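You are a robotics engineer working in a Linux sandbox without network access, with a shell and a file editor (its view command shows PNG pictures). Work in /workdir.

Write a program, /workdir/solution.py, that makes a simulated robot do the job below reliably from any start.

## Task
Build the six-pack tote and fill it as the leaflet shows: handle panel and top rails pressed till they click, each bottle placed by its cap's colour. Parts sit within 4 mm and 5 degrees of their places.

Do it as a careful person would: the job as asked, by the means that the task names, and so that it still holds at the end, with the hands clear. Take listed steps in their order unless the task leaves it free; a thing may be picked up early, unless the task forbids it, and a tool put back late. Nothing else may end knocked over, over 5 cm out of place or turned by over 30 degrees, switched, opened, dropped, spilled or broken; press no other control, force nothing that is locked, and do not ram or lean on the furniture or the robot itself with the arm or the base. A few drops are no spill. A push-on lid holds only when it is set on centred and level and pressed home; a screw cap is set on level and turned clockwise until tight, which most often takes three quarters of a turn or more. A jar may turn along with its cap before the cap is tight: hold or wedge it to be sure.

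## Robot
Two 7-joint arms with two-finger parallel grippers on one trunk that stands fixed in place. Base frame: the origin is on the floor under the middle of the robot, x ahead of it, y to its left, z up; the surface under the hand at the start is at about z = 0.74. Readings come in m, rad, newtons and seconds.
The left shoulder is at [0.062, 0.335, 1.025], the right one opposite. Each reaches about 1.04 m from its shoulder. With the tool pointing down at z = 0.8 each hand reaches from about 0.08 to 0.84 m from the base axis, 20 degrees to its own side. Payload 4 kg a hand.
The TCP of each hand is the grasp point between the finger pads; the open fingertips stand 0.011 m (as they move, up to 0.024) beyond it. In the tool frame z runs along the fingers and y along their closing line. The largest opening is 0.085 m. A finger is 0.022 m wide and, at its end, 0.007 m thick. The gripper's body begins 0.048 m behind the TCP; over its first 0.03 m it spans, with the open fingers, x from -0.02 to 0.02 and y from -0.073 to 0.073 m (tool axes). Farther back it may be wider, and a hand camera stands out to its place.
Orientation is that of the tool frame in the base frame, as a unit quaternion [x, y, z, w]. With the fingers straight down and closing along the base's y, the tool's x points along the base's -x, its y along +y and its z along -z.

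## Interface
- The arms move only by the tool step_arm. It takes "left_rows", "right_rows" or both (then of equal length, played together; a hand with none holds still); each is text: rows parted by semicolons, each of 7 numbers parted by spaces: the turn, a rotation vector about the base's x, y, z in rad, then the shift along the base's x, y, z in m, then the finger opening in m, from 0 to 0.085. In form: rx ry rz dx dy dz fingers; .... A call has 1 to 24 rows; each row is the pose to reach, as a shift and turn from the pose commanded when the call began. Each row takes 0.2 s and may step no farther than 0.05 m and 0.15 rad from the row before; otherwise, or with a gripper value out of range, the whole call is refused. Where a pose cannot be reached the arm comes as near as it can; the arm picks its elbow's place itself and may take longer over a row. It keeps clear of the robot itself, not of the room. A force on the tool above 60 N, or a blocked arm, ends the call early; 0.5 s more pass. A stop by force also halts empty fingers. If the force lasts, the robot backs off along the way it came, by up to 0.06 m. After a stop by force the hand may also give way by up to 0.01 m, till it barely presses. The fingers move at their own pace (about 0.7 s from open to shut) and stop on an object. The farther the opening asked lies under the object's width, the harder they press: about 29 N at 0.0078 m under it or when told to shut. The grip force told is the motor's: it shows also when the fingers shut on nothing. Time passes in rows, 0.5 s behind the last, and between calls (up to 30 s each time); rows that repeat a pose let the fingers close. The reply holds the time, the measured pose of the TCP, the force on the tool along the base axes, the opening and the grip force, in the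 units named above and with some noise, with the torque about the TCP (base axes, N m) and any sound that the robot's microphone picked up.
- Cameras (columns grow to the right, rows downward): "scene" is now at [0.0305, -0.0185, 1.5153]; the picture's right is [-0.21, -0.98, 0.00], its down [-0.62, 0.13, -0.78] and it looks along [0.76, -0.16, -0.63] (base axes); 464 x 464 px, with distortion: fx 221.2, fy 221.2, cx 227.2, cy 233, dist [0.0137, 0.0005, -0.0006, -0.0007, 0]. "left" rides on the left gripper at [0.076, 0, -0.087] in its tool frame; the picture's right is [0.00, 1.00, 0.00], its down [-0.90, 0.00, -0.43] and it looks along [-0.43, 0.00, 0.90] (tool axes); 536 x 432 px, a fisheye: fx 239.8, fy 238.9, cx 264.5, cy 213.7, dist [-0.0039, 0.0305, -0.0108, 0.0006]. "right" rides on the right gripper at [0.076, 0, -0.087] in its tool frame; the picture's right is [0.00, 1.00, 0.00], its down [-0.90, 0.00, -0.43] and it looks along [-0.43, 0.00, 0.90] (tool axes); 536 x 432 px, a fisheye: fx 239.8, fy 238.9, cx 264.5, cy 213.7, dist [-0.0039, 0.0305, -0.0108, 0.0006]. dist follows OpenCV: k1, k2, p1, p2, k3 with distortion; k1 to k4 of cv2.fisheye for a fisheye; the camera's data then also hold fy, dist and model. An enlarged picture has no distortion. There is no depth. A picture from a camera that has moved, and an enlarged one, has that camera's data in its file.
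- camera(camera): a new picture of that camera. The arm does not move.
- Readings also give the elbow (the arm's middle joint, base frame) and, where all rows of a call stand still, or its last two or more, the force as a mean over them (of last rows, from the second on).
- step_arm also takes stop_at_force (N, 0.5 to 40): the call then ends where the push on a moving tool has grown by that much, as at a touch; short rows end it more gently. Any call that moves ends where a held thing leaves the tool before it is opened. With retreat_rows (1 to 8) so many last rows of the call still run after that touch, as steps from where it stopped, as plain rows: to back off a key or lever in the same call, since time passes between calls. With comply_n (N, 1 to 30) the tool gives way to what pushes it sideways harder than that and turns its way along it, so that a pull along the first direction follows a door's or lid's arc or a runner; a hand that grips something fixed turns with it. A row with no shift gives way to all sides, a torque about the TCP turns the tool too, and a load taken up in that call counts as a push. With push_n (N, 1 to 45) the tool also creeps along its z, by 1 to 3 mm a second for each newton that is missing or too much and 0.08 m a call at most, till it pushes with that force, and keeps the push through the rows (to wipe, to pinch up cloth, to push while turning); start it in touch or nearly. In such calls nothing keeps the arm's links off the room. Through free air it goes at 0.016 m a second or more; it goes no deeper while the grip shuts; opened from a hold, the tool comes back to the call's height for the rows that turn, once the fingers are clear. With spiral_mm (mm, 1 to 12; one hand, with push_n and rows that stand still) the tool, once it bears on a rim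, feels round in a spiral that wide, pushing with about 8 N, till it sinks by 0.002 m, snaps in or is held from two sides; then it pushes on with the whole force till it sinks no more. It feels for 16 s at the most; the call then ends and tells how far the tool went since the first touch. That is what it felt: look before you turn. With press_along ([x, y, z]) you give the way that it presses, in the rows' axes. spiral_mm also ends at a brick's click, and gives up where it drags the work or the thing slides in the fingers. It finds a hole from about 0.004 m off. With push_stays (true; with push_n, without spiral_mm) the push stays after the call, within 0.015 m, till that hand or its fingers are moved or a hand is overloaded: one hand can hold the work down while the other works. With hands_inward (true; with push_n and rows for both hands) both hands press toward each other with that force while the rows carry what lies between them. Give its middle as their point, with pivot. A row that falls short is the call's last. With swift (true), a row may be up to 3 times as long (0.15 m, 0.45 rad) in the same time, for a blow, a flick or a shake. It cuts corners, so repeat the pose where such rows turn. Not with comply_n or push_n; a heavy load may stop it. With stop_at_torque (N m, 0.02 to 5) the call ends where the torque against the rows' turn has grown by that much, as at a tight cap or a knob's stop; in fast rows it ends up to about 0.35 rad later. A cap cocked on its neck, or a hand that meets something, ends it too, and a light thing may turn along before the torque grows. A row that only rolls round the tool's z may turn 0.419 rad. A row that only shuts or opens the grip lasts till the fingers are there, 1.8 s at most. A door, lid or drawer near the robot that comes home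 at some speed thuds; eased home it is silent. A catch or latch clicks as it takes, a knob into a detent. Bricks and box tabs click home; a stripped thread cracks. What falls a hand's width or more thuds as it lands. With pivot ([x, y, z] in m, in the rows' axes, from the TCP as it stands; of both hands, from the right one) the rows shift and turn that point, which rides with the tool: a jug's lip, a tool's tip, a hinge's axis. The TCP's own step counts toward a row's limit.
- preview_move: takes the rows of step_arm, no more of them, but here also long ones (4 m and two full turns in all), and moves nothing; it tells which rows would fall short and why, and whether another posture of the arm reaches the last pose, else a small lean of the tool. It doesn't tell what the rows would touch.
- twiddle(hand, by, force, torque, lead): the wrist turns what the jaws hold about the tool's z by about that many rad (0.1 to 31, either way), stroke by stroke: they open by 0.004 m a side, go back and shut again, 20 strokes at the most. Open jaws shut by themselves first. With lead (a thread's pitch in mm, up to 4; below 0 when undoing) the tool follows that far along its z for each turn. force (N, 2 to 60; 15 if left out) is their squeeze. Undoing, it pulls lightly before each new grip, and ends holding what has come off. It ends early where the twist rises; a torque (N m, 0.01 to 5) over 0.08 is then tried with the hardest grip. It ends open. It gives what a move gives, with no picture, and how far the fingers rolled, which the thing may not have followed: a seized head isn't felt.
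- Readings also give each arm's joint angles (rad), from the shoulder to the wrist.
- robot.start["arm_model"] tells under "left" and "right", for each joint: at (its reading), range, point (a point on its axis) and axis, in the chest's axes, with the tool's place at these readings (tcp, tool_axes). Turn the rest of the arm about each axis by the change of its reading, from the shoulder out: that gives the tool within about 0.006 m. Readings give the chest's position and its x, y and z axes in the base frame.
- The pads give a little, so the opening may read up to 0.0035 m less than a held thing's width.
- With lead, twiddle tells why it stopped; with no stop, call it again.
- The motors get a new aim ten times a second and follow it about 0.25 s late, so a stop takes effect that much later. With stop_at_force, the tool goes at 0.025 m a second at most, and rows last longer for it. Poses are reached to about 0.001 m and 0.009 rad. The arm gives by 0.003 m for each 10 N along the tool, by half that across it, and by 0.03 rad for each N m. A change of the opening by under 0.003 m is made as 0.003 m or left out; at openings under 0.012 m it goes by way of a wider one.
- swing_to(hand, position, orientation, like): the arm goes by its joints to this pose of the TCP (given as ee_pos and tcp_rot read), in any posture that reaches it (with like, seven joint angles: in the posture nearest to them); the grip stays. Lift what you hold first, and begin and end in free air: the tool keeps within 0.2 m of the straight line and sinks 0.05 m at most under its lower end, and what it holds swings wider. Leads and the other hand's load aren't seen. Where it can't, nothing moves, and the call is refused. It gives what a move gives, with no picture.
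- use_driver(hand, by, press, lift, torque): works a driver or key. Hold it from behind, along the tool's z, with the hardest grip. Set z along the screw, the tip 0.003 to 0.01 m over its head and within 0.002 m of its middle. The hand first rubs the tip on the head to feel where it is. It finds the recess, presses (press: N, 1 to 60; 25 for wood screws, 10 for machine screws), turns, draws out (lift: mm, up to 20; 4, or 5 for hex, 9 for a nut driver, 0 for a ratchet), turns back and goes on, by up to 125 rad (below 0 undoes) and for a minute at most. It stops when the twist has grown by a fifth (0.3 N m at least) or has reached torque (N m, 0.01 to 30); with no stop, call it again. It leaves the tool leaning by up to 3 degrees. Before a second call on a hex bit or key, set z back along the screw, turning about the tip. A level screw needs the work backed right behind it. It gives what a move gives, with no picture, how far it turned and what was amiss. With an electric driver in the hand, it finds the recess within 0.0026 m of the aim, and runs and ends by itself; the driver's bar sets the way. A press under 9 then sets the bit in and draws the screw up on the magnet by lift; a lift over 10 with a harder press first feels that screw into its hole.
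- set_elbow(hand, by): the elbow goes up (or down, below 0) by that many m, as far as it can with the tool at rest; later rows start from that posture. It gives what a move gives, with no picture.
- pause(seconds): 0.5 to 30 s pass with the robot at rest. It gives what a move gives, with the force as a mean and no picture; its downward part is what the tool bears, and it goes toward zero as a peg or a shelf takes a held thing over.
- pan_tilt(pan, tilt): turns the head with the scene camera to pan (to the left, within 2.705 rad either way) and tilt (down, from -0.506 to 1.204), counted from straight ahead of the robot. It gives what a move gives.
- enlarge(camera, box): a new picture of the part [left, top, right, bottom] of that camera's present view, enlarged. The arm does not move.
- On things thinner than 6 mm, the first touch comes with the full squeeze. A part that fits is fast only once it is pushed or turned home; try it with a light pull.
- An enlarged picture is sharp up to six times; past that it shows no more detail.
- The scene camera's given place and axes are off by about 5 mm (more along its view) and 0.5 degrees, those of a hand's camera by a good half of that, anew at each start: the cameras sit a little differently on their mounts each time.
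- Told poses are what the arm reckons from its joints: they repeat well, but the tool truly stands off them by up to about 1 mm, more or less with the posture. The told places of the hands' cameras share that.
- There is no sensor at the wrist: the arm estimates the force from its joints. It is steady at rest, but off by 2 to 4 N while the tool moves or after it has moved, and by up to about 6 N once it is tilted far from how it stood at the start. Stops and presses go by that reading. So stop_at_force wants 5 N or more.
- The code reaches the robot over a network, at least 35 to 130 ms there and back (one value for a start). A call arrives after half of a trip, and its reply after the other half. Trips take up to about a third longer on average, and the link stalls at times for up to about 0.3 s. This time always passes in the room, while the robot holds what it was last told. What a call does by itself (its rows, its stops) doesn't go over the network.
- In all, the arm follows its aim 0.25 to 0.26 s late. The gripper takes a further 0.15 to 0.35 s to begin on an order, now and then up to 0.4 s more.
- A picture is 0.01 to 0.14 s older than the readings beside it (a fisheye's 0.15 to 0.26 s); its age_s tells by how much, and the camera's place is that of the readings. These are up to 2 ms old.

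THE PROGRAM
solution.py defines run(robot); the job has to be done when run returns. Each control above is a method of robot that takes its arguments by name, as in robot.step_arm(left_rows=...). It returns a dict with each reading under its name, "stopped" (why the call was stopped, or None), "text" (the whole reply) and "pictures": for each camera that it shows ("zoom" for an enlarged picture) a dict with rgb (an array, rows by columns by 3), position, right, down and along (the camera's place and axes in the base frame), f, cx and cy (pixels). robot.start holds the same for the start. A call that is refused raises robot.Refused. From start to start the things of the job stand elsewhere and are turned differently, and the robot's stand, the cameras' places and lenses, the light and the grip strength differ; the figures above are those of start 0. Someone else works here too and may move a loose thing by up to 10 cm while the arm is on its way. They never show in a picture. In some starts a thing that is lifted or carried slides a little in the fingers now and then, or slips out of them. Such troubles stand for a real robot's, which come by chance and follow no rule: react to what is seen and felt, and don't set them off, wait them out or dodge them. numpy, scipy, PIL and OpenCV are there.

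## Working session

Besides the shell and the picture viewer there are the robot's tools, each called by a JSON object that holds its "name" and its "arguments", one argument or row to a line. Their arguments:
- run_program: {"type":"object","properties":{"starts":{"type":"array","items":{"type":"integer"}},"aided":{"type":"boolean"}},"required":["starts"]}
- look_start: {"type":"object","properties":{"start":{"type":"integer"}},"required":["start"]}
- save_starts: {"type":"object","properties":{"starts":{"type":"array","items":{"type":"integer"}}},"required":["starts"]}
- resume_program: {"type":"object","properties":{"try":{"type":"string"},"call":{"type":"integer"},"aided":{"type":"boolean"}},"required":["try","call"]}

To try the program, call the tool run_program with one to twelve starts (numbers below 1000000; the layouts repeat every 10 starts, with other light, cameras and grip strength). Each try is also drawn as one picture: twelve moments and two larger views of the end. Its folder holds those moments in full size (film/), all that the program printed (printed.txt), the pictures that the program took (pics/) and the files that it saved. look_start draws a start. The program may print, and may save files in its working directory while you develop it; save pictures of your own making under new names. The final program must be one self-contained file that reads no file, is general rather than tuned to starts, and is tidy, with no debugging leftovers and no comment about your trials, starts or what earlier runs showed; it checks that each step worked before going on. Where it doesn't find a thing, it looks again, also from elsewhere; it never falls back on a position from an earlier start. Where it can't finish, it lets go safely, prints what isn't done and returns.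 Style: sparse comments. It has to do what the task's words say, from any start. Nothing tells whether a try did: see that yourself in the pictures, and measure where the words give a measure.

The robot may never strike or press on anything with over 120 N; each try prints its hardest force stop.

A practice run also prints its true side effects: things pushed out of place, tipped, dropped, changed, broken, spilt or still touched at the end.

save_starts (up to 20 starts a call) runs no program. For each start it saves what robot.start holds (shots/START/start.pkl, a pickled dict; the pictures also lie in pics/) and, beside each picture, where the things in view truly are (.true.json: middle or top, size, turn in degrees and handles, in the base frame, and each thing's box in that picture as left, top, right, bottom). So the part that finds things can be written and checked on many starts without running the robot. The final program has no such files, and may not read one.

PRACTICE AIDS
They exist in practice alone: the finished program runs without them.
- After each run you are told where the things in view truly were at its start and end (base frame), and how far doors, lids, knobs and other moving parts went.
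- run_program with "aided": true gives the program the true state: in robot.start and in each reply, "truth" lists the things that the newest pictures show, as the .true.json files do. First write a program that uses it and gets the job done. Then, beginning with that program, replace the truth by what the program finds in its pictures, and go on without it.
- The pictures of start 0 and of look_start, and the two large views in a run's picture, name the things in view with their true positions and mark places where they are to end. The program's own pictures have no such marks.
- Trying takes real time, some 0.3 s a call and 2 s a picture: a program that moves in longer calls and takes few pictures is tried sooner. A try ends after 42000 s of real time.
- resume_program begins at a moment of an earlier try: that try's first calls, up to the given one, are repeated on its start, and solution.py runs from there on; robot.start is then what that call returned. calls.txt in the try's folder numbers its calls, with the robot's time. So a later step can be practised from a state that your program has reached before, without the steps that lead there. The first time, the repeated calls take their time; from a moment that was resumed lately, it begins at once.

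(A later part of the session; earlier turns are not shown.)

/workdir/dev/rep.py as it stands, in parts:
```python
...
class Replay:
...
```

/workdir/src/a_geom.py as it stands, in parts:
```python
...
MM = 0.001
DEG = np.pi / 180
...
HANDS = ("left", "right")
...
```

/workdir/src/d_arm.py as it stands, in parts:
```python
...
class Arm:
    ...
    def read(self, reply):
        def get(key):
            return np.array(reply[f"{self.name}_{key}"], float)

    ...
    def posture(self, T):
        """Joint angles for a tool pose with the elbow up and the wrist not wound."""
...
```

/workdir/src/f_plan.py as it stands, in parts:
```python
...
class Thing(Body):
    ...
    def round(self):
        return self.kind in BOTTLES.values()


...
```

```bash
cd /workdir; for s in 27 24; do grep -v -e found -e sight runs/010_start$s/notes.txt | cut -c1-200; done
```

```text
  24   68 calibrated [747.7 -147.2 755.8|0.00 0.00 -5.27] [-3.03  1.28 -1.57 -0.4  -0.19  0.29] [ 3.04 -2.97  6.15 -0.    0.01  0.11] [ 1.26  1.64  5.14 -0.26  0.01 -0.26]
  43   68 leaflet ['yellow', 'red', 'blue', 'yellow', 'red', 'blue'] [0.99 0.96 0.8  0.98 0.96 0.81]
  43   68 floor [748.2 -147.1 755.7|0.01 -0.01 -5.22]
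  43   68 leaflet [1010.9 -166.2 740.0|-0.02 -0.00 1.13]
  43   68 panel rack [674.3 112.4 740.2|-0.01 -0.01 14.50]
  43   68 divider [693.3 38.8 758.2|-0.01 -0.01 14.50]
  43   68 divider [683.8 75.6 758.2|-0.01 -0.01 14.50]
  43   68 end panel [674.3 112.4 758.2|-0.01 -0.01 14.50]
  43   68 end panel [664.8 149.2 758.2|-0.01 -0.01 14.50]
  43   68 handle panel [655.3 185.9 758.2|-0.01 -0.01 14.50]
  43   68 slat rack [764.1 -428.0 739.6|-0.05 0.04 -21.01]
  43   68 plain slat [733.6 -507.4 745.7|-0.05 0.04 -21.01]
  43   68 plain slat [745.8 -475.6 745.7|-0.05 0.04 -21.01]
  43   68 name slat [758.0 -443.9 745.6|-0.05 0.04 -21.01]
  43   68 name slat [770.2 -412.1 745.6|-0.05 0.04 -21.01]
  43   68 plain slat [782.4 -380.4 745.6|-0.05 0.04 -21.01]
  43   68 plain slat [794.5 -348.7 745.6|-0.05 0.04 -21.01]
  43   68 yellow-capped bottle [618.2 320.1 739.9|-0.01 -0.02 -0.05]
  43   68 red-capped bottle [943.6 -551.7 739.7|0.04 -0.04 -0.05]
  43   68 blue-capped bottle [588.5 -668.7 739.8|0.00 -0.00 -0.05]
  43   68 yellow-capped bottle [711.5 -614.5 739.6|-0.05 -0.01 -0.05]
  43   68 red-capped bottle [704.3 292.4 739.8|0.05 0.01 -0.05]
  43   68 blue-capped bottle [911.9 251.4 739.7|0.04 0.00 -0.05]
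  43   68 top rail [603.7 -204.1 739.7|-0.02 -0.00 -83.05]
  43   68 top rail [938.8 -113.4 739.7|-0.02 0.00 -74.81]
  45   75 m 1.00 [747.9 -149.0 755.8|0.01 -0.02 -5.21]
  47   78 STOP step_arm stopped in row 11 (right hand): the force on the tool changed by as much as was asked; the commanded pose now 
  47   78 stopped in row 11 (right hand): the force on the tool changed by as much as was asked; the commanded pose now lies on the row's line, as far along as the tool got [ 0.16 -0.19 -0.03] [-1.7  
  48   79 [ 0.36 -0.09 -0.03] [-1.2  0.6  2.6]
  49   81 None [ 0.47 -0.25  0.11] [-0.3  0.3  3.5]
  51   82 goal [712.6 -147.1 755.7|0.00 0.00 0.00]
  51   82 got 0.66 [713.7 -144.9 755.0|-0.04 0.01 -5.45]
  53   84 m 0.90 [937.5 -112.1 739.6|-0.02 0.00 -74.92]
  55   88 None [ 0.11 -0.11  0.23] [-1.1  1.2  4.2]
  56   89 [ 0.11 -0.11  0.13] [-2.4  1.   6. ]
  57   93 TEXT right hand out of reach, approached as far as the arm can: row 17 (row 17: joint 7 at its end (1 is at the shoulder); short by 0.004 m and 0.052 rad)
  57   93 out of reach [12.15 -0.77 -0.69] [ 1.9 -1.2  2.9]
  59   94 goal [888.8 -113.4 739.7|-0.02 -0.00 -99.81]
  59   94 got 0.87 [900.2 -116.5 739.6|-0.02 -0.00 -92.63]
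  60   99 Traceback (most recent call last):
  File "solution.py", line 1233, in run
    try: main(rec)
         ~~~~^^^^^
  File "solution.py", line 1255, in main
    b.park(R)
    ~~~~~~^^^
  File "solution.py", line 1061, in park
    self.travel(arm, arm.rest)
    ~~~~~~~~~~~^^^^^^^^^^^^^^^
  File "solution.py", line 1057, in travel
    raise Trouble(f"the {arm.name} arm did not arrive: {stopped}")
<run_path>.Trouble: the right arm did not arrive: None

  25   72 calibrated [740.0 -193.1 755.4|0.00 0.00 -4.40] [ -3.52   3.94 -12.08  -0.24  -0.33   0.28] [-2.27 -1.65  7.46 -0.1  -0.08  0.22] [ 0.66  0.49 -1.12  0.2   0.11 -0.07]
  40   72 leaflet ['yellow', 'red', 'blue', 'yellow', 'red', 'blue'] [0.97 0.93 0.61 0.96 0.93 0.67]
  40   72 floor [740.3 -193.1 755.2|0.01 0.05 -4.38]
  40   72 leaflet [1002.0 -60.9 738.9|-0.05 0.03 1.43]
  40   72 panel rack [618.8 63.8 739.5|0.01 0.01 -1.65]
  40   72 divider [616.6 -12.1 757.5|0.01 0.01 -1.65]
  40   72 divider [617.7 25.9 757.5|0.01 0.01 -1.65]
  40   72 end panel [618.8 63.8 757.5|0.01 0.01 -1.65]
  40   72 end panel [619.9 101.8 757.5|0.01 0.01 -1.65]
  40   72 handle panel [621.0 139.8 757.5|0.01 0.01 -1.65]
  40   72 slat rack [694.9 -441.3 738.8|0.06 -0.12 -178.45]
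  40   72 plain slat [692.6 -356.3 744.7|0.06 -0.12 -178.45]
  40   72 plain slat [693.5 -390.3 744.7|0.06 -0.12 -178.45]
  40   72 name slat [694.4 -424.3 744.7|0.06 -0.12 -178.45]
  40   72 name slat [695.4 -458.3 744.8|0.06 -0.12 -178.45]
  40   72 plain slat [696.3 -492.3 744.8|0.06 -0.12 -178.45]
  40   72 plain slat [697.2 -526.3 744.8|0.06 -0.12 -178.45]
  40   72 yellow-capped bottle [625.3 -594.3 739.2|-0.07 0.02 0.06]
  40   72 red-capped bottle [908.5 -668.6 739.2|-0.05 0.01 0.06]
  40   72 blue-capped bottle [808.5 238.4 739.3|0.01 -0.03 0.06]
  40   72 yellow-capped bottle [597.9 278.4 739.6|0.03 0.06 0.06]
  40   72 red-capped bottle [692.7 309.8 739.4|0.03 0.02 0.06]
  40   72 blue-capped bottle [645.4 -722.1 739.3|-0.00 -0.00 0.06]
  40   72 top rail [573.4 -209.7 739.3|0.00 0.00 67.13]
  40   72 top rail [912.0 -209.7 739.3|0.01 -0.00 63.34]
  42   79 m 1.00 [740.1 -192.5 756.5|0.06 0.02 -4.35]
  44   84 STOP step_arm stopped in row 13 (right hand): the force on the tool changed by as much as was asked; the commanded pose now 
  44   84 stopped in row 13 (right hand): the force on the tool changed by as much as was asked; the commanded pose now lies on the row's line, as far along as the tool got [-0.14  0.25 -1.01] [-0.7 -
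  45   85 [-0.04  0.15 -1.01] [-1.2 -0.3  2.7]
  46   86 None [ 1.38 -0.21  0.14] [2.7 1.3 3.8]
  48   88 goal [703.5 -193.1 755.2|0.00 0.00 0.00]
  48   88 got 0.67 [704.2 -189.6 755.9|0.01 -0.01 -4.36]
  49   90 TEXT right hand out of reach, approached as far as the arm can: row 5 (row 5: joint 7 at its end (1 is at the shoulder); short by 0.029 m and 0.087 rad)
  49   90 Traceback (most recent call last):
  File "solution.py", line 1233, in run
    try: main(rec)
         ~~~~^^^^^
  File "solution.py", line 1254, in main
    drag(far, shifted(far.T, (-.05, 0, 0)) @ flat(0, 0, 0, -25), .012, 42, side)
    ~~~~^^^^^^^^^^^^^^^^^^^^^^^^^^^^^^^^^^^^^^^^^^^^^^^^^^^^^^^^^^^^^^^^^^^^^^^^
  File "solution.py", line 1243, in drag
    b.travel(R, shifted(thing.T @ G, .06 * UP)); v = b.eyes.look('right'); note('m', b.measure([thing], [v]), thing.T)
    ~~~~~~~~^^^^^^^^^^^^^^^^^^^^^^^^^^^^^^^^^^^
  File "solution.py", line 1057, in travel
    raise Trouble(f"the {arm.name} arm did not arrive: {stopped}")
<run_path>.Trouble: the right arm did not arrive: out of reach
```

```bash
cd /workdir; cat > dev/q.py <<'E'
exec(open('/workdir/dev/rep.py').read())
import sys
r=Replay(sys.argv[1]); lo,hi=int(sys.argv[2]),int(sys.argv[3])
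arms={h:Arm(r,h) for h in HANDS}
for i,(n,kw,rep) in enumerate(r.all):
    if lo<=i+1<=hi and n in('step_arm','swing_to','set_elbow'):
        h=kw.get('hand') or ('left' if 'left_rows' in kw else 'right'); a=arms[h]; a.read(rep)
        z=a.T[:3,2]; rows=kw.get(h+'_rows','').count(';')+1
        print(i+1,n[:5],h[0],rows,(a.T[:3,3]/MM).round().astype(int),'h%.0f l%.0f'%(np.arctan2(a.T[0,1],-a.T[1,1])/DEG,np.arccos(-z[2])/DEG),'q',a.q.round(2),'el',a.elbow.round(2),'nom',a.posture(a.T).round(1)[4:])
E
python3 dev/q.py runs/010_start27 1 70
```

```text
1 step_ l 14 [ 420  300 1150] h180 l0 q [-0.45  0.15 -0.64  1.39  0.09  1.62  2.96] el [0.11 0.36 1.44] nom [-0.   1.6  3. ]
2 swing l 1 [ 400  601 1150] h35 l20 q [-0.7   0.03 -0.    1.56 -0.03  1.2   0.09] el [0.07 0.34 1.45] nom [-0.   1.2  0.1]
3 step_ r 14 [ 420 -299 1150] h180 l0 q [-0.88  0.47 -1.57  1.38  0.48  1.74  2.54] el [ 0.17 -0.48  1.4 ] nom [0.  1.6 3. ]
4 swing r 1 [ 400 -600 1150] h-35 l20 q [-0.78  0.04 -0.08  1.55 -0.03  1.21  0.09] el [ 0.07 -0.34  1.44] nom [-0.   1.2  0.1]
10 step_ l 12 [537 206 988] h17 l36 q [ 0.16  0.28 -0.44  1.97  0.97  0.71 -1.56] el [0.17 0.32 1.43] nom [ 0.8  0.6 -1.4]
11 step_ l 11 [ 663 -154  840] h-0 l50 q [ 0.78  1.07 -0.31  1.2   1.48  0.87 -1.9 ] el [0.33 0.07 1.23] nom [ 1.2  0.7 -1.8]
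13 step_ l 16 [685 -50 910] h-95 l25 q [ 0.14  1.31 -1.42  0.56  0.96  1.46  0.94] el [0.46 0.28 1.14] nom [-0.4  1.4  1.3]
15 step_ l 13 [646 -79 924] h-20 l10 q [ 0.38  1.14 -1.05  0.65  1.    1.48 -0.59] el [0.42 0.2  1.21] nom [ 0.   1.3 -0.3]
17 step_ l 20 [ 400  600 1150] h35 l20 q [-1.78  0.55 -1.8   1.52  0.72  1.44 -0.57] el [0.   0.54 1.39] nom [-0.   1.2  0.1]
18 step_ r 17 [ 662 -154  840] h-0 l50 q [ 1.08  0.99  0.97  2.03  0.53 -0.46 -1.3 ] el [ 0.23 -0.02  1.25] nom [ 2.4  0.6 -2.8]
20 step_ r 16 [ 728 -224  910] h95 l25 q [ 0.16  1.12  0.77  0.64  2.06 -1.69 -1.23] el [ 0.44 -0.28  1.21] nom [-0.4  1.5  1.7]
22 step_ r 13 [ 734 -164  924] h20 l10 q [ 0.59  1.06  1.13  0.87  2.14 -1.44 -2.61] el [ 0.37 -0.13  1.22] nom [-0.   1.2  0.1]
24 step_ r 16 [ 400 -600 1150] h-35 l20 q [ 0.61  0.39  1.87  1.58  2.56 -1.39 -2.5 ] el [ 0.2  -0.25  1.41] nom [-0.   1.2  0.1]
44 step_ r 18 [ 753 -148  830] h-5 l25 q [ 0.85  1.2   1.25  1.26  1.91 -0.97 -2.87] el [ 0.33 -0.04  1.17] nom [ 0.3  0.6 -0.6]
46 step_ r 2 [ 754 -150  777] h-5 l25 q [ 0.83  1.27  1.19  1.3   1.84 -0.88 -2.82] el [ 0.34 -0.04  1.14] nom [ 0.4  0.5 -0.7]
47 step_ r 13 [ 753 -150  770] h-5 l25 q [ 0.83  1.28  1.18  1.3   1.83 -0.87 -2.82] el [ 0.34 -0.04  1.14] nom [ 0.4  0.5 -0.7]
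48 step_ r 1 [ 754 -150  770] h-5 l25 q [ 0.83  1.28  1.18  1.3   1.83 -0.87 -2.82] el [ 0.34 -0.04  1.14] nom [ 0.4  0.5 -0.7]
49 step_ r 6 [ 718 -147  770] h-0 l25 q [ 0.88  1.21  1.13  1.46  1.77 -0.81 -2.6 ] el [ 0.32 -0.03  1.17] nom [ 0.4  0.4 -0.7]
50 step_ r 2 [ 717 -147  828] h-0 l25 q [ 0.9   1.13  1.19  1.44  1.88 -0.89 -2.66] el [ 0.31 -0.04  1.2 ] nom [ 0.3  0.5 -0.6]
52 step_ r 7 [ 939 -113  827] h15 l42 q [ 0.5   1.38  1.12  0.66  1.71 -0.78 -2.62] el [ 0.43 -0.14  1.1 ] nom [-0.   0.5  0.1]
54 step_ r 2 [ 938 -112  772] h15 l42 q [ 0.5   1.45  1.08  0.68  1.67 -0.7  -2.57] el [ 0.43 -0.14  1.07] nom [-0.   0.4  0.1]
55 step_ r 13 [ 938 -112  767] h15 l42 q [ 0.49  1.46  1.07  0.68  1.66 -0.69 -2.56] el [ 0.43 -0.14  1.07] nom [-0.1  0.4  0.1]
56 step_ r 1 [ 938 -112  767] h15 l42 q [ 0.5   1.46  1.06  0.68  1.65 -0.69 -2.56] el [ 0.43 -0.14  1.07] nom [-0.1  0.4  0.1]
57 step_ r 20 [ 902 -114  766] h-4 l43 q [ 0.72  1.55  1.45  0.86  1.59 -0.75 -3.05] el [ 0.38 -0.06  1.03] nom [ 0.7  0.4 -1. ]
58 step_ r 2 [ 899 -114  819] h-4 l42 q [ 0.73  1.49  1.51  0.86  1.62 -0.84 -3.06] el [ 0.38 -0.06  1.05] nom [ 0.6  0.5 -0.8]
60 step_ r 21 [ 397 -600 1143] h-35 l19 q [ 0.51  0.54  1.96  1.59  2.4  -1.51 -2.35] el [ 0.26 -0.24  1.38] nom [-0.   1.2  0.1]
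```

```bash
cd /workdir && ls -la . src dev runs | head -120 && wc -l src/*.py && cat src/a_geom.py src/b_shapes.py
```

```text
.:
total 92
drwxr-xr-x  8 agent agent  4096 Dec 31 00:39 .
drwxr-xr-x 22 root  root   4096 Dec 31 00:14 ..
drwxr-xr-x  2 agent agent  4096 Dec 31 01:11 dev
drwxr-xr-x  2 agent agent  4096 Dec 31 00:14 pics
drwxr-xr-x 23 agent agent  4096 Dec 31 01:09 runs
drwxr-xr-x 12 agent agent  4096 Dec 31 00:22 shots
-rw-r--r--  1 agent agent 60839 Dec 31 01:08 solution.py
drwxr-xr-x  2 agent agent  4096 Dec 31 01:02 src
drwxr-xr-x  3 agent agent  4096 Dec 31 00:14 start0

dev:
total 76
drwxr-xr-x 2 agent agent 4096 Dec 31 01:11 .
drwxr-xr-x 8 agent agent 4096 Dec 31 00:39 ..
-rw-r--r-- 1 agent agent 2538 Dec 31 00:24 base0.py
-rwxr-xr-x 1 agent agent  181 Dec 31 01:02 build.sh
-rw-r--r-- 1 agent agent 1551 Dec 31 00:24 ex1.py
-rw-r--r-- 1 agent agent 2457 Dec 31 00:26 ex2.py
-rw-r--r-- 1 agent agent 5431 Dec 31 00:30 ex3.py
-rw-r--r-- 1 agent agent 2223 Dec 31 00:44 ex4.py
-rw-r--r-- 1 agent agent 1378 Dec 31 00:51 ex5.py
-rw-r--r-- 1 agent agent 1582 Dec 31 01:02 ex6.py
-rw-r--r-- 1 agent agent 1766 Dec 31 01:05 head.py
-rw-r--r-- 1 agent agent 1293 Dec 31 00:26 kin0.py
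-rw-r--r-- 1 agent agent  276 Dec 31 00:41 m1.pkl
-rw-r--r-- 1 agent agent 1567 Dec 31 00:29 meas.py
-rw-r--r-- 1 agent agent  809 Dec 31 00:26 mont.py
-rw-r--r-- 1 agent agent 2149 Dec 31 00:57 off.py
-rw-r--r-- 1 agent agent  620 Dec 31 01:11 q.py
-rw-r--r-- 1 agent agent 1891 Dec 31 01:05 rep.py

runs:
total 92
drwxr-xr-x 23 agent agent 4096 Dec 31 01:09 .
drwxr-xr-x  8 agent agent 4096 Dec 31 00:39 ..
drwxr-xr-x  4 agent agent 4096 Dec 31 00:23 002_start1
drwxr-xr-x  4 agent agent 4096 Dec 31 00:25 003_start1
drwxr-xr-x  4 agent agent 4096 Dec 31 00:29 004_start1
drwxr-xr-x  4 agent agent 4096 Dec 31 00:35 005_start1
drwxr-xr-x  4 agent agent 4096 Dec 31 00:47 006_start7
drwxr-xr-x  4 agent agent 4096 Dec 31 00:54 007_start10
drwxr-xr-x  4 agent agent 4096 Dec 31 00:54 007_start11
drwxr-xr-x  4 agent agent 4096 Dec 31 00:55 007_start12
drwxr-xr-x  4 agent agent 4096 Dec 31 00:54 007_start13
drwxr-xr-x  4 agent agent 4096 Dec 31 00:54 007_start14
drwxr-xr-x  4 agent agent 4096 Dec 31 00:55 007_start15
drwxr-xr-x  4 agent agent 4096 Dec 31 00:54 007_start16
drwxr-xr-x  4 agent agent 4096 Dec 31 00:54 007_start17
drwxr-xr-x  4 agent agent 4096 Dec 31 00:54 007_start18
drwxr-xr-x  4 agent agent 4096 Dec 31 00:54 007_start19
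drwxr-xr-x  4 agent agent 4096 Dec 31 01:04 008_start24
drwxr-xr-x  4 agent agent 4096 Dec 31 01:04 008_start27
drwxr-xr-x  4 agent agent 4096 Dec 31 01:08 009_start24
drwxr-xr-x  4 agent agent 4096 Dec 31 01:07 009_start27
drwxr-xr-x  4 agent agent 4096 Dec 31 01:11 010_start24
drwxr-xr-x  4 agent agent 4096 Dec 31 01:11 010_start27

src:
total 76
drwxr-xr-x 2 agent agent  4096 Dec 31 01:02 .
drwxr-xr-x 8 agent agent  4096 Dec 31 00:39 ..
-rw-r--r-- 1 agent agent  2388 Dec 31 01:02 a_geom.py
-rw-r--r-- 1 agent agent 10760 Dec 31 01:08 b_shapes.py
-rw-r--r-- 1 agent agent 17274 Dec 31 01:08 c_vision.py
-rw-r--r-- 1 agent agent  6710 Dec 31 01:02 d_arm.py
-rw-r--r-- 1 agent agent  3415 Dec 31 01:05 e_eyes.py
-rw-r--r-- 1 agent agent  7264 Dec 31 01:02 f_plan.py
-rw-r--r-- 1 agent agent  9680 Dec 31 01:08 g_bench.py
   94 src/a_geom.py
  240 src/b_shapes.py
  313 src/c_vision.py
  138 src/d_arm.py
   62 src/e_eyes.py
  169 src/f_plan.py
  186 src/g_bench.py
 1202 total
"""Builds the six-pack tote shown on the leaflet and fills it with the six bottles."""
from functools import cache, cached_property
from itertools import product

import cv2
import numpy as np
from scipy.optimize import least_squares
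from scipy.spatial import ConvexHull
from scipy.spatial.transform import Rotation

MM = 0.001
DEG = np.pi / 180
UP = np.array([0.0, 0.0, 1.0])
HANDS = ("left", "right")


class Trouble(Exception):
    """A step did not work out."""


# ---------------------------------------------------------------- poses

def pose(p=(0, 0, 0), R=None):
    T = np.eye(4)
    T[:3, 3] = p
    if R is not None:
        T[:3, :3] = R
    return T


def turn(axis, degrees):
    return Rotation.from_euler(axis, degrees, degrees=True).as_matrix()


def flat(x, y, z, yaw=0.0):
    return pose((x, y, z), turn("z", yaw))


def inv(T):
    return pose(-T[:3, :3].T @ T[:3, 3], T[:3, :3].T)


def apply(T, points):
    return np.asarray(points) @ T[:3, :3].T + T[:3, 3]


def shifted(T, by):
    return pose(T[:3, 3] + by, T[:3, :3])


def nudged(T, d):
    """T shifted by d[:3] and turned by d[3:] about its origin, in its own axes."""
    return T @ pose(d[:3], Rotation.from_rotvec(d[3:]).as_matrix())


def offset(A, B):
    """The nudge that takes A to B."""
    D = inv(A) @ B
    return np.r_[D[:3, 3], Rotation.from_matrix(D[:3, :3]).as_rotvec()]


def apart(A, B):
    """Distance in mm and angle in degrees between two poses."""
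    d = offset(A, B)
    return np.linalg.norm(d[:3]) / MM, np.linalg.norm(d[3:]) / DEG


def between(A, B, s):
    rot = Rotation.from_matrix(B[:3, :3] @ A[:3, :3].T).as_rotvec()
    return pose(A[:3, 3] + s * (B[:3, 3] - A[:3, 3]), Rotation.from_rotvec(s * rot).as_matrix() @ A[:3, :3])


def yaw_of(T):
    return np.arctan2(T[1, 0], T[0, 0]) / DEG


def wrap(degrees, period=360):
    return (degrees + period / 2) % period - period / 2


def unit(v):
    return v / (np.linalg.norm(v, axis=-1, keepdims=True) + 1e-12)


def pointing(heading, lean, roll=0.0):
    """Tool axes with the fingers leaning from straight down toward heading, camera on top."""
    return turn("z", heading) @ turn("y", -lean) @ np.diag([1.0, -1.0, -1.0]) @ turn("z", roll)


def spread(x, y, z, rx, ry, rz):
    """Standard deviations of a pose, given in mm and degrees."""
    return np.array([x * MM, y * MM, z * MM, rx * DEG, ry * DEG, rz * DEG])


# ---------------------------------------------------------------- shapes (drawn in mm)

class Shape:
    """Convex solids for hiding and bumping, and the edges that a camera sees."""

    def __init__(self, colour=None):
        self.colour = colour
        self.solids, self.corners, self.edges = [], [], []
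        self.profile = None

    def solid(self, points):
        points = np.array(points, float) * MM
        planes = ConvexHull(points).equations
        self.solids.append(planes[np.unique(planes.round(5), axis=0, return_index=True)[1]])
        self.corners.append(points)
        return self

    def block(self, xs, ys, zs):
        return self.solid([(x, y, z) for x in xs for y in ys for z in zs])

    def slab(self, outline, half):
        return self.solid([(x, y, z) for x, z in outline for y in (-half, half)])

    def edge(self, a, b, normal, other):
        self.edges.append([np.array(a) * MM, np.array(b) * MM, normal, other])

    def prism(self, outline, ends, axis, faces=(True, True), sides=True):
        """Edges of an anticlockwise outline drawn out along y (axis 1) or z (axis 2)."""
        def lift(p, w):
            return np.insert(np.array(p, float), axis, w)

        outline = np.array(outline, float)
        steps = np.roll(outline, -1, 0) - outline
        normals = unit(np.c_[steps[:, 1], -steps[:, 0]])
        for i, (a, step, n) in enumerate(zip(outline, steps, normals)):
            for w, sign, wanted in zip(ends, (-1, 1), faces):
                if wanted and np.linalg.norm(step) > 3:
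                    self.edge(lift(a, w), lift(a + step, w), lift(n, 0), lift((0, 0), sign))
            if sides and n @ normals[i - 1] < 0.8:
                self.edge(lift(a, ends[0]), lift(a, ends[1]), lift(n, 0), lift(normals[i - 1], 0))
        return self

    def slot(self, x, y, half_x, half_y, z):
        return self.prism(rectangle(half_x, half_y, x, y)[::-1], (z, z), 2, (False, True), False)

    @cached_property
    def hull(self):
        return np.vstack(self.corners)

    @cached_property
    def ball(self):
        middle = (self.hull.min(0) + self.hull.max(0)) / 2
        return middle, np.linalg.norm(self.hull - middle, axis=1).max()

    def holds(self, points):
        return np.any([(points @ planes[:, :3].T + planes[:, 3] < 0).all(1) for planes in self.solids], 0)

    @cached_property
    def wires(self):
        """Points along the edges of the solids."""
        points = []
        for corners, planes in zip(self.corners, self.solids):
            on = (np.abs(corners @ planes[:, :3].T + planes[:, 3]) < 1e-5).astype(int)
            for i, j in zip(*np.nonzero(np.triu(on @ on.T >= 2, 1))):
                count = int(np.linalg.norm(corners[i] - corners[j]) / (12 * MM)) + 2
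                points.append(np.linspace(corners[i], corners[j], count))
        return np.unique(np.vstack(points).round(5), axis=0)


def rectangle(half_x, half_y, x=0, y=0):
    return [(x - half_x, y - half_y), (x + half_x, y - half_y), (x + half_x, y + half_y), (x - half_x, y + half_y)]


def mirrored(right_half):
    return list(right_half) + [(-x, z) for x, z in reversed(right_half)]


TONGUE, WALL, SLAT_HEIGHT, RAIL_HEIGHT, FLOOR_HEIGHT = 11.5, 98, 32, 12, 16
END_AT, DIVIDER_AT, SLAT_AT, TENON_AT = 108, 35, 71, 36
BOTTLE_HEIGHT = 226


def floor_shape():
    s = Shape("wood").block((-84, 84), (-124, 124), (-FLOOR_HEIGHT, 0))
    s.prism(rectangle(84, 124), (-FLOOR_HEIGHT, 0), 2).slot(0, 0, 4.5, 22.7, 0)
    for side in (-1, 1):
        s.slot(0, side * END_AT, 60.8, 6.5, 0).slot(0, side * DIVIDER_AT, 50.7, 3.5, 0)
    return s


def end_shape():
    s = Shape("wood").block((-82, 82), (-6, 6), (0, WALL)).block((-60, 60), (-6, 6), (-TONGUE, 0))
    section = [(-82, -6), (82, -6), (82, 6)]
    for x, half in ((SLAT_AT, 3.5), (0, 4.5), (-SLAT_AT, 3.5)):
        section += [(x + half, 6), (x + half, 0), (x - half, 0), (x - half, 6)]
    s.prism(section + [(-82, 6)], (0, WALL), 2, (False, True))
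    for x, side in ((-71, -1), (71, 1)):
        s.edge((x - 11, -6, 0), (x + 11, -6, 0), (0, -1, 0), (0, 0, -1))
        s.block((side * TENON_AT - 10, side * TENON_AT + 10), (-3, 3), (WALL, WALL + 9))
        s.prism(rectangle(10, 3, side * TENON_AT), (WALL, WALL + 8.3), 2, (False, True))
    return s.prism(rectangle(60, 6), (1.5 - TONGUE, 0), 2, (True, False))


def divider_shape():
    s = Shape("wood").block((-67.5, 67.5), (-3, 3), (0, 35)).block((-50, 50), (-3, 3), (-TONGUE, 0))
    for side in (-1, 1):
        s.slab([(side * x, z) for x, z in ((4.5, 35), (67.5, 35), (67.5, 66), (63.5, 70), (7.5, 70), (4.5, 66))], 3)
    half = [(50, 1.2 - TONGUE), (50, 0), (67.5, 0), (67.5, 66), (63.5, 70), (7.5, 70), (4.5, 66), (4.5, 35)]
    return s.prism(mirrored(half), (-3, 3), 1)


def handle_shape():
    s = Shape("green").block((-22, 22), (-4, 4), (-TONGUE, 0)).block((-107.5, 107.5), (-4, 4), (35.5, 95))
    s.block((-31.5, 31.5), (-4, 4), (0, 36)).slab(mirrored([(90, 95), (62.5, 158)]), 4)
    s.slab(mirrored([(59.5, 184), (58, 195), (48, 205)]), 4)
    for side in (-1, 1):
        s.block((side * 38.5, side * 107.5), (-4, 4), (0, 36))
        s.slab([(side * x, z) for x, z in ((43, 158), (62, 158), (59.5, 184), (43, 184))], 4)
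    half = [(22, 0.7 - TONGUE), (22, 0), (28.5, 0), (31.5, 4), (31.5, 35.5), (38.5, 35.5), (38.5, 4), (41.5, 0),
            (107.5, 0), (107.5, 95), (90, 95), (62, 159), (58, 195), (48, 205)]
    s.prism(mirrored(half), (-4, 4), 1)
    for z, facing in ((158, 1), (184, -1)):
        for y in (-4, 4):
            s.edge((-30, y, z), (30, y, z), (0, 0, facing), (0, np.sign(y), 0))
    return s


def bar_shape(colour, half_x, half_y, height):
    s = Shape(colour).block((-half_x, half_x), (-half_y, half_y), (0, height))
    return s.prism(rectangle(half_x, half_y), (0, height), 2)


def rail_shape():
    s = bar_shape("green", 82, 10, RAIL_HEIGHT)
    for side in (-1, 1):
        s.slot(side * TENON_AT, 0, 10.6, 3.6, RAIL_HEIGHT)
    return s


def round_shape(colour, profile):
    s = Shape(colour)
    s.profile = np.array(profile) * MM
    for ends in zip(profile[:-1], profile[1:]):
        s.solid([(r * np.cos(a), r * np.sin(a), z) for r, z in ends for a in np.arange(12) * np.pi / 6])
    return s


@cache
def bottle_pieces(colour):
    """Foot, label, shoulder, neck label, neck and cap."""
    bands = [(None, [(30.3, 0), (30.3, 28)]), (colour, [(30.3, 28), (30.3, 102)]),
             ("glass", [(30.3, 102), (28.7, 122), (22, 143), (15, 170)]), (colour, [(15, 170), (13.3, 194)]),
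             ("glass", [(13.3, 194), (12.6, 217)]), (colour, [(15.5, 217), (13.5, BOTTLE_HEIGHT)])]
    return [(round_shape(*band), np.eye(4)) for band in bands]


FLOOR, END, DIVIDER, HANDLE = floor_shape(), end_shape(), divider_shape(), handle_shape()
PLAIN_SLAT, NAME_SLAT = bar_shape("wood", 107.5, 3, SLAT_HEIGHT), bar_shape("green", 107.5, 3, SLAT_HEIGHT)
RAIL = rail_shape()
LEANING = pose(R=turn("y", 31) @ turn("z", 90))
LEAFLET = [(bar_shape("paper", 210, 2, 297), LEANING)]
LEAFLET_FOOT = [(bar_shape("paper", 210, 2, 50), LEANING), (Shape("table").block((-35, 0), (-210, 210), (-1, 0)), np.eye(4))]
PANEL_RACK, SLAT_RACK = bar_shape("rack", 80, 95, 18), bar_shape("rack", 60, 100, 16)


@cache
def gripper_shape(opening):
    """The hand in its tool frame at this opening in mm."""
    half = opening / 2
    tip = np.sqrt(57.5 ** 2 - (half - 5.5) ** 2) - 33
    elbow, elbow_z = 61.5 + 0.63 * half - 0.0075 * half ** 2, -66 - 0.4 * half
    s = Shape()
    for side in (-1, 1):
        def piece(x, outline):
            s.solid([(sx * x, side * y, z) for y, z in outline for sx in (-1, 1)])

        piece(11, rectangle(3.5, 19, half + 3.5, tip - 19))
        piece(8, rectangle(6.3, 17, half + 6.3, tip - 23))
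        piece(14, [(half + 2, tip - 38), (half + 13, tip - 38), (half + 31, tip - 44), (half + 34, tip - 50),
                   (half + 2, tip - 53)])
        piece(19, [(half + 2, tip - 41), (half + 14, tip - 41), (20, -80), (7, -80)])
        piece(16, [(half + 22, tip - 50), (half + 34, tip - 46), (elbow, elbow_z + 5), (elbow, elbow_z - 4),
                   (elbow - 10, elbow_z - 6)])
        piece(12, [(elbow - 20, elbow_z + 12), (elbow - 8, elbow_z - 6), (35, -90), (25, -75)])
    s.solid([(x, side * y, z) for x in (-20, 20) for side in (-1, 1) for y, z in ((20, -48), (42, -78), (38, -100))])
    ring = np.arange(10) * np.pi / 5
    s.solid([(r * np.cos(a), r * np.sin(a), z) for r, z in ((39, -98), (42, -200), (48, -310)) for a in ring])
    return s.block((-56, -30), (-17, 17), (-122, -82)).block((36, 87), (-46, 46), (-177, -130))


CAMERA = Shape().slab([(66, -94), (90, -82), (103, -105), (78, -118), (38, -128)], 17)


def hand_at(T, width):
    return [(gripper_shape(int(round(width / MM))), T), (CAMERA, T)]


def cast(eye, points, pieces, grow=0.0):
    """For rays from the eye through the points: at what share of the way each first meets a piece, and which."""
    first, which = np.full(len(points), np.inf), np.full(len(points), -1)
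    for i, (shape, T) in enumerate(pieces):
        back = inv(T)
        start = apply(back, eye)
        rays = apply(back, points) - start
        middle, radius = shape.ball
        if not (np.linalg.norm(np.cross(unit(rays), middle - start), axis=1) < radius + grow).any():
            continue
        for planes in shape.solids:
            rate = rays @ planes[:, :3].T
            rate[np.abs(rate) < 1e-12] = 1e-12
            reach = (grow - planes[:, :3] @ start - planes[:, 3]) / rate
            enter = np.where(rate < 0, reach, 0).max(1)
            hit = (enter < np.where(rate > 0, reach, np.inf).min(1)) & (enter < first) & (enter > 0)
            first[hit], which[hit] = enter[hit], i
    return first, which


def hidden(eye, points, pieces, grow):
    return cast(eye, points, pieces, grow)[0] < 1


def gap(moving, standing, most=0.03):
    """About how far two sets of pieces stay apart, up to most."""
    def box(piece):
        corners = apply(piece[1], piece[0].hull)
        return corners.min(0), corners.max(0)

    least, boxes = most, [box(piece) for piece in standing]
    for a in moving:
        low, high = box(a)
        for b, (other_low, other_high) in zip(standing, boxes):
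            if (low < other_high + least).all() and (other_low < high + least).all():
                for (wired, A), (solid, B) in ((a, b), (b, a)):
                    points = apply(inv(B) @ A, wired.wires)
                    points = points[((points > solid.hull.min(0) - least) & (points < solid.hull.max(0) + least)).all(1)]
                    for planes in solid.solids if len(points) else ():
                        least = min(least, (points @ planes[:, :3].T + planes[:, 3]).max(1).min())
    return least
```

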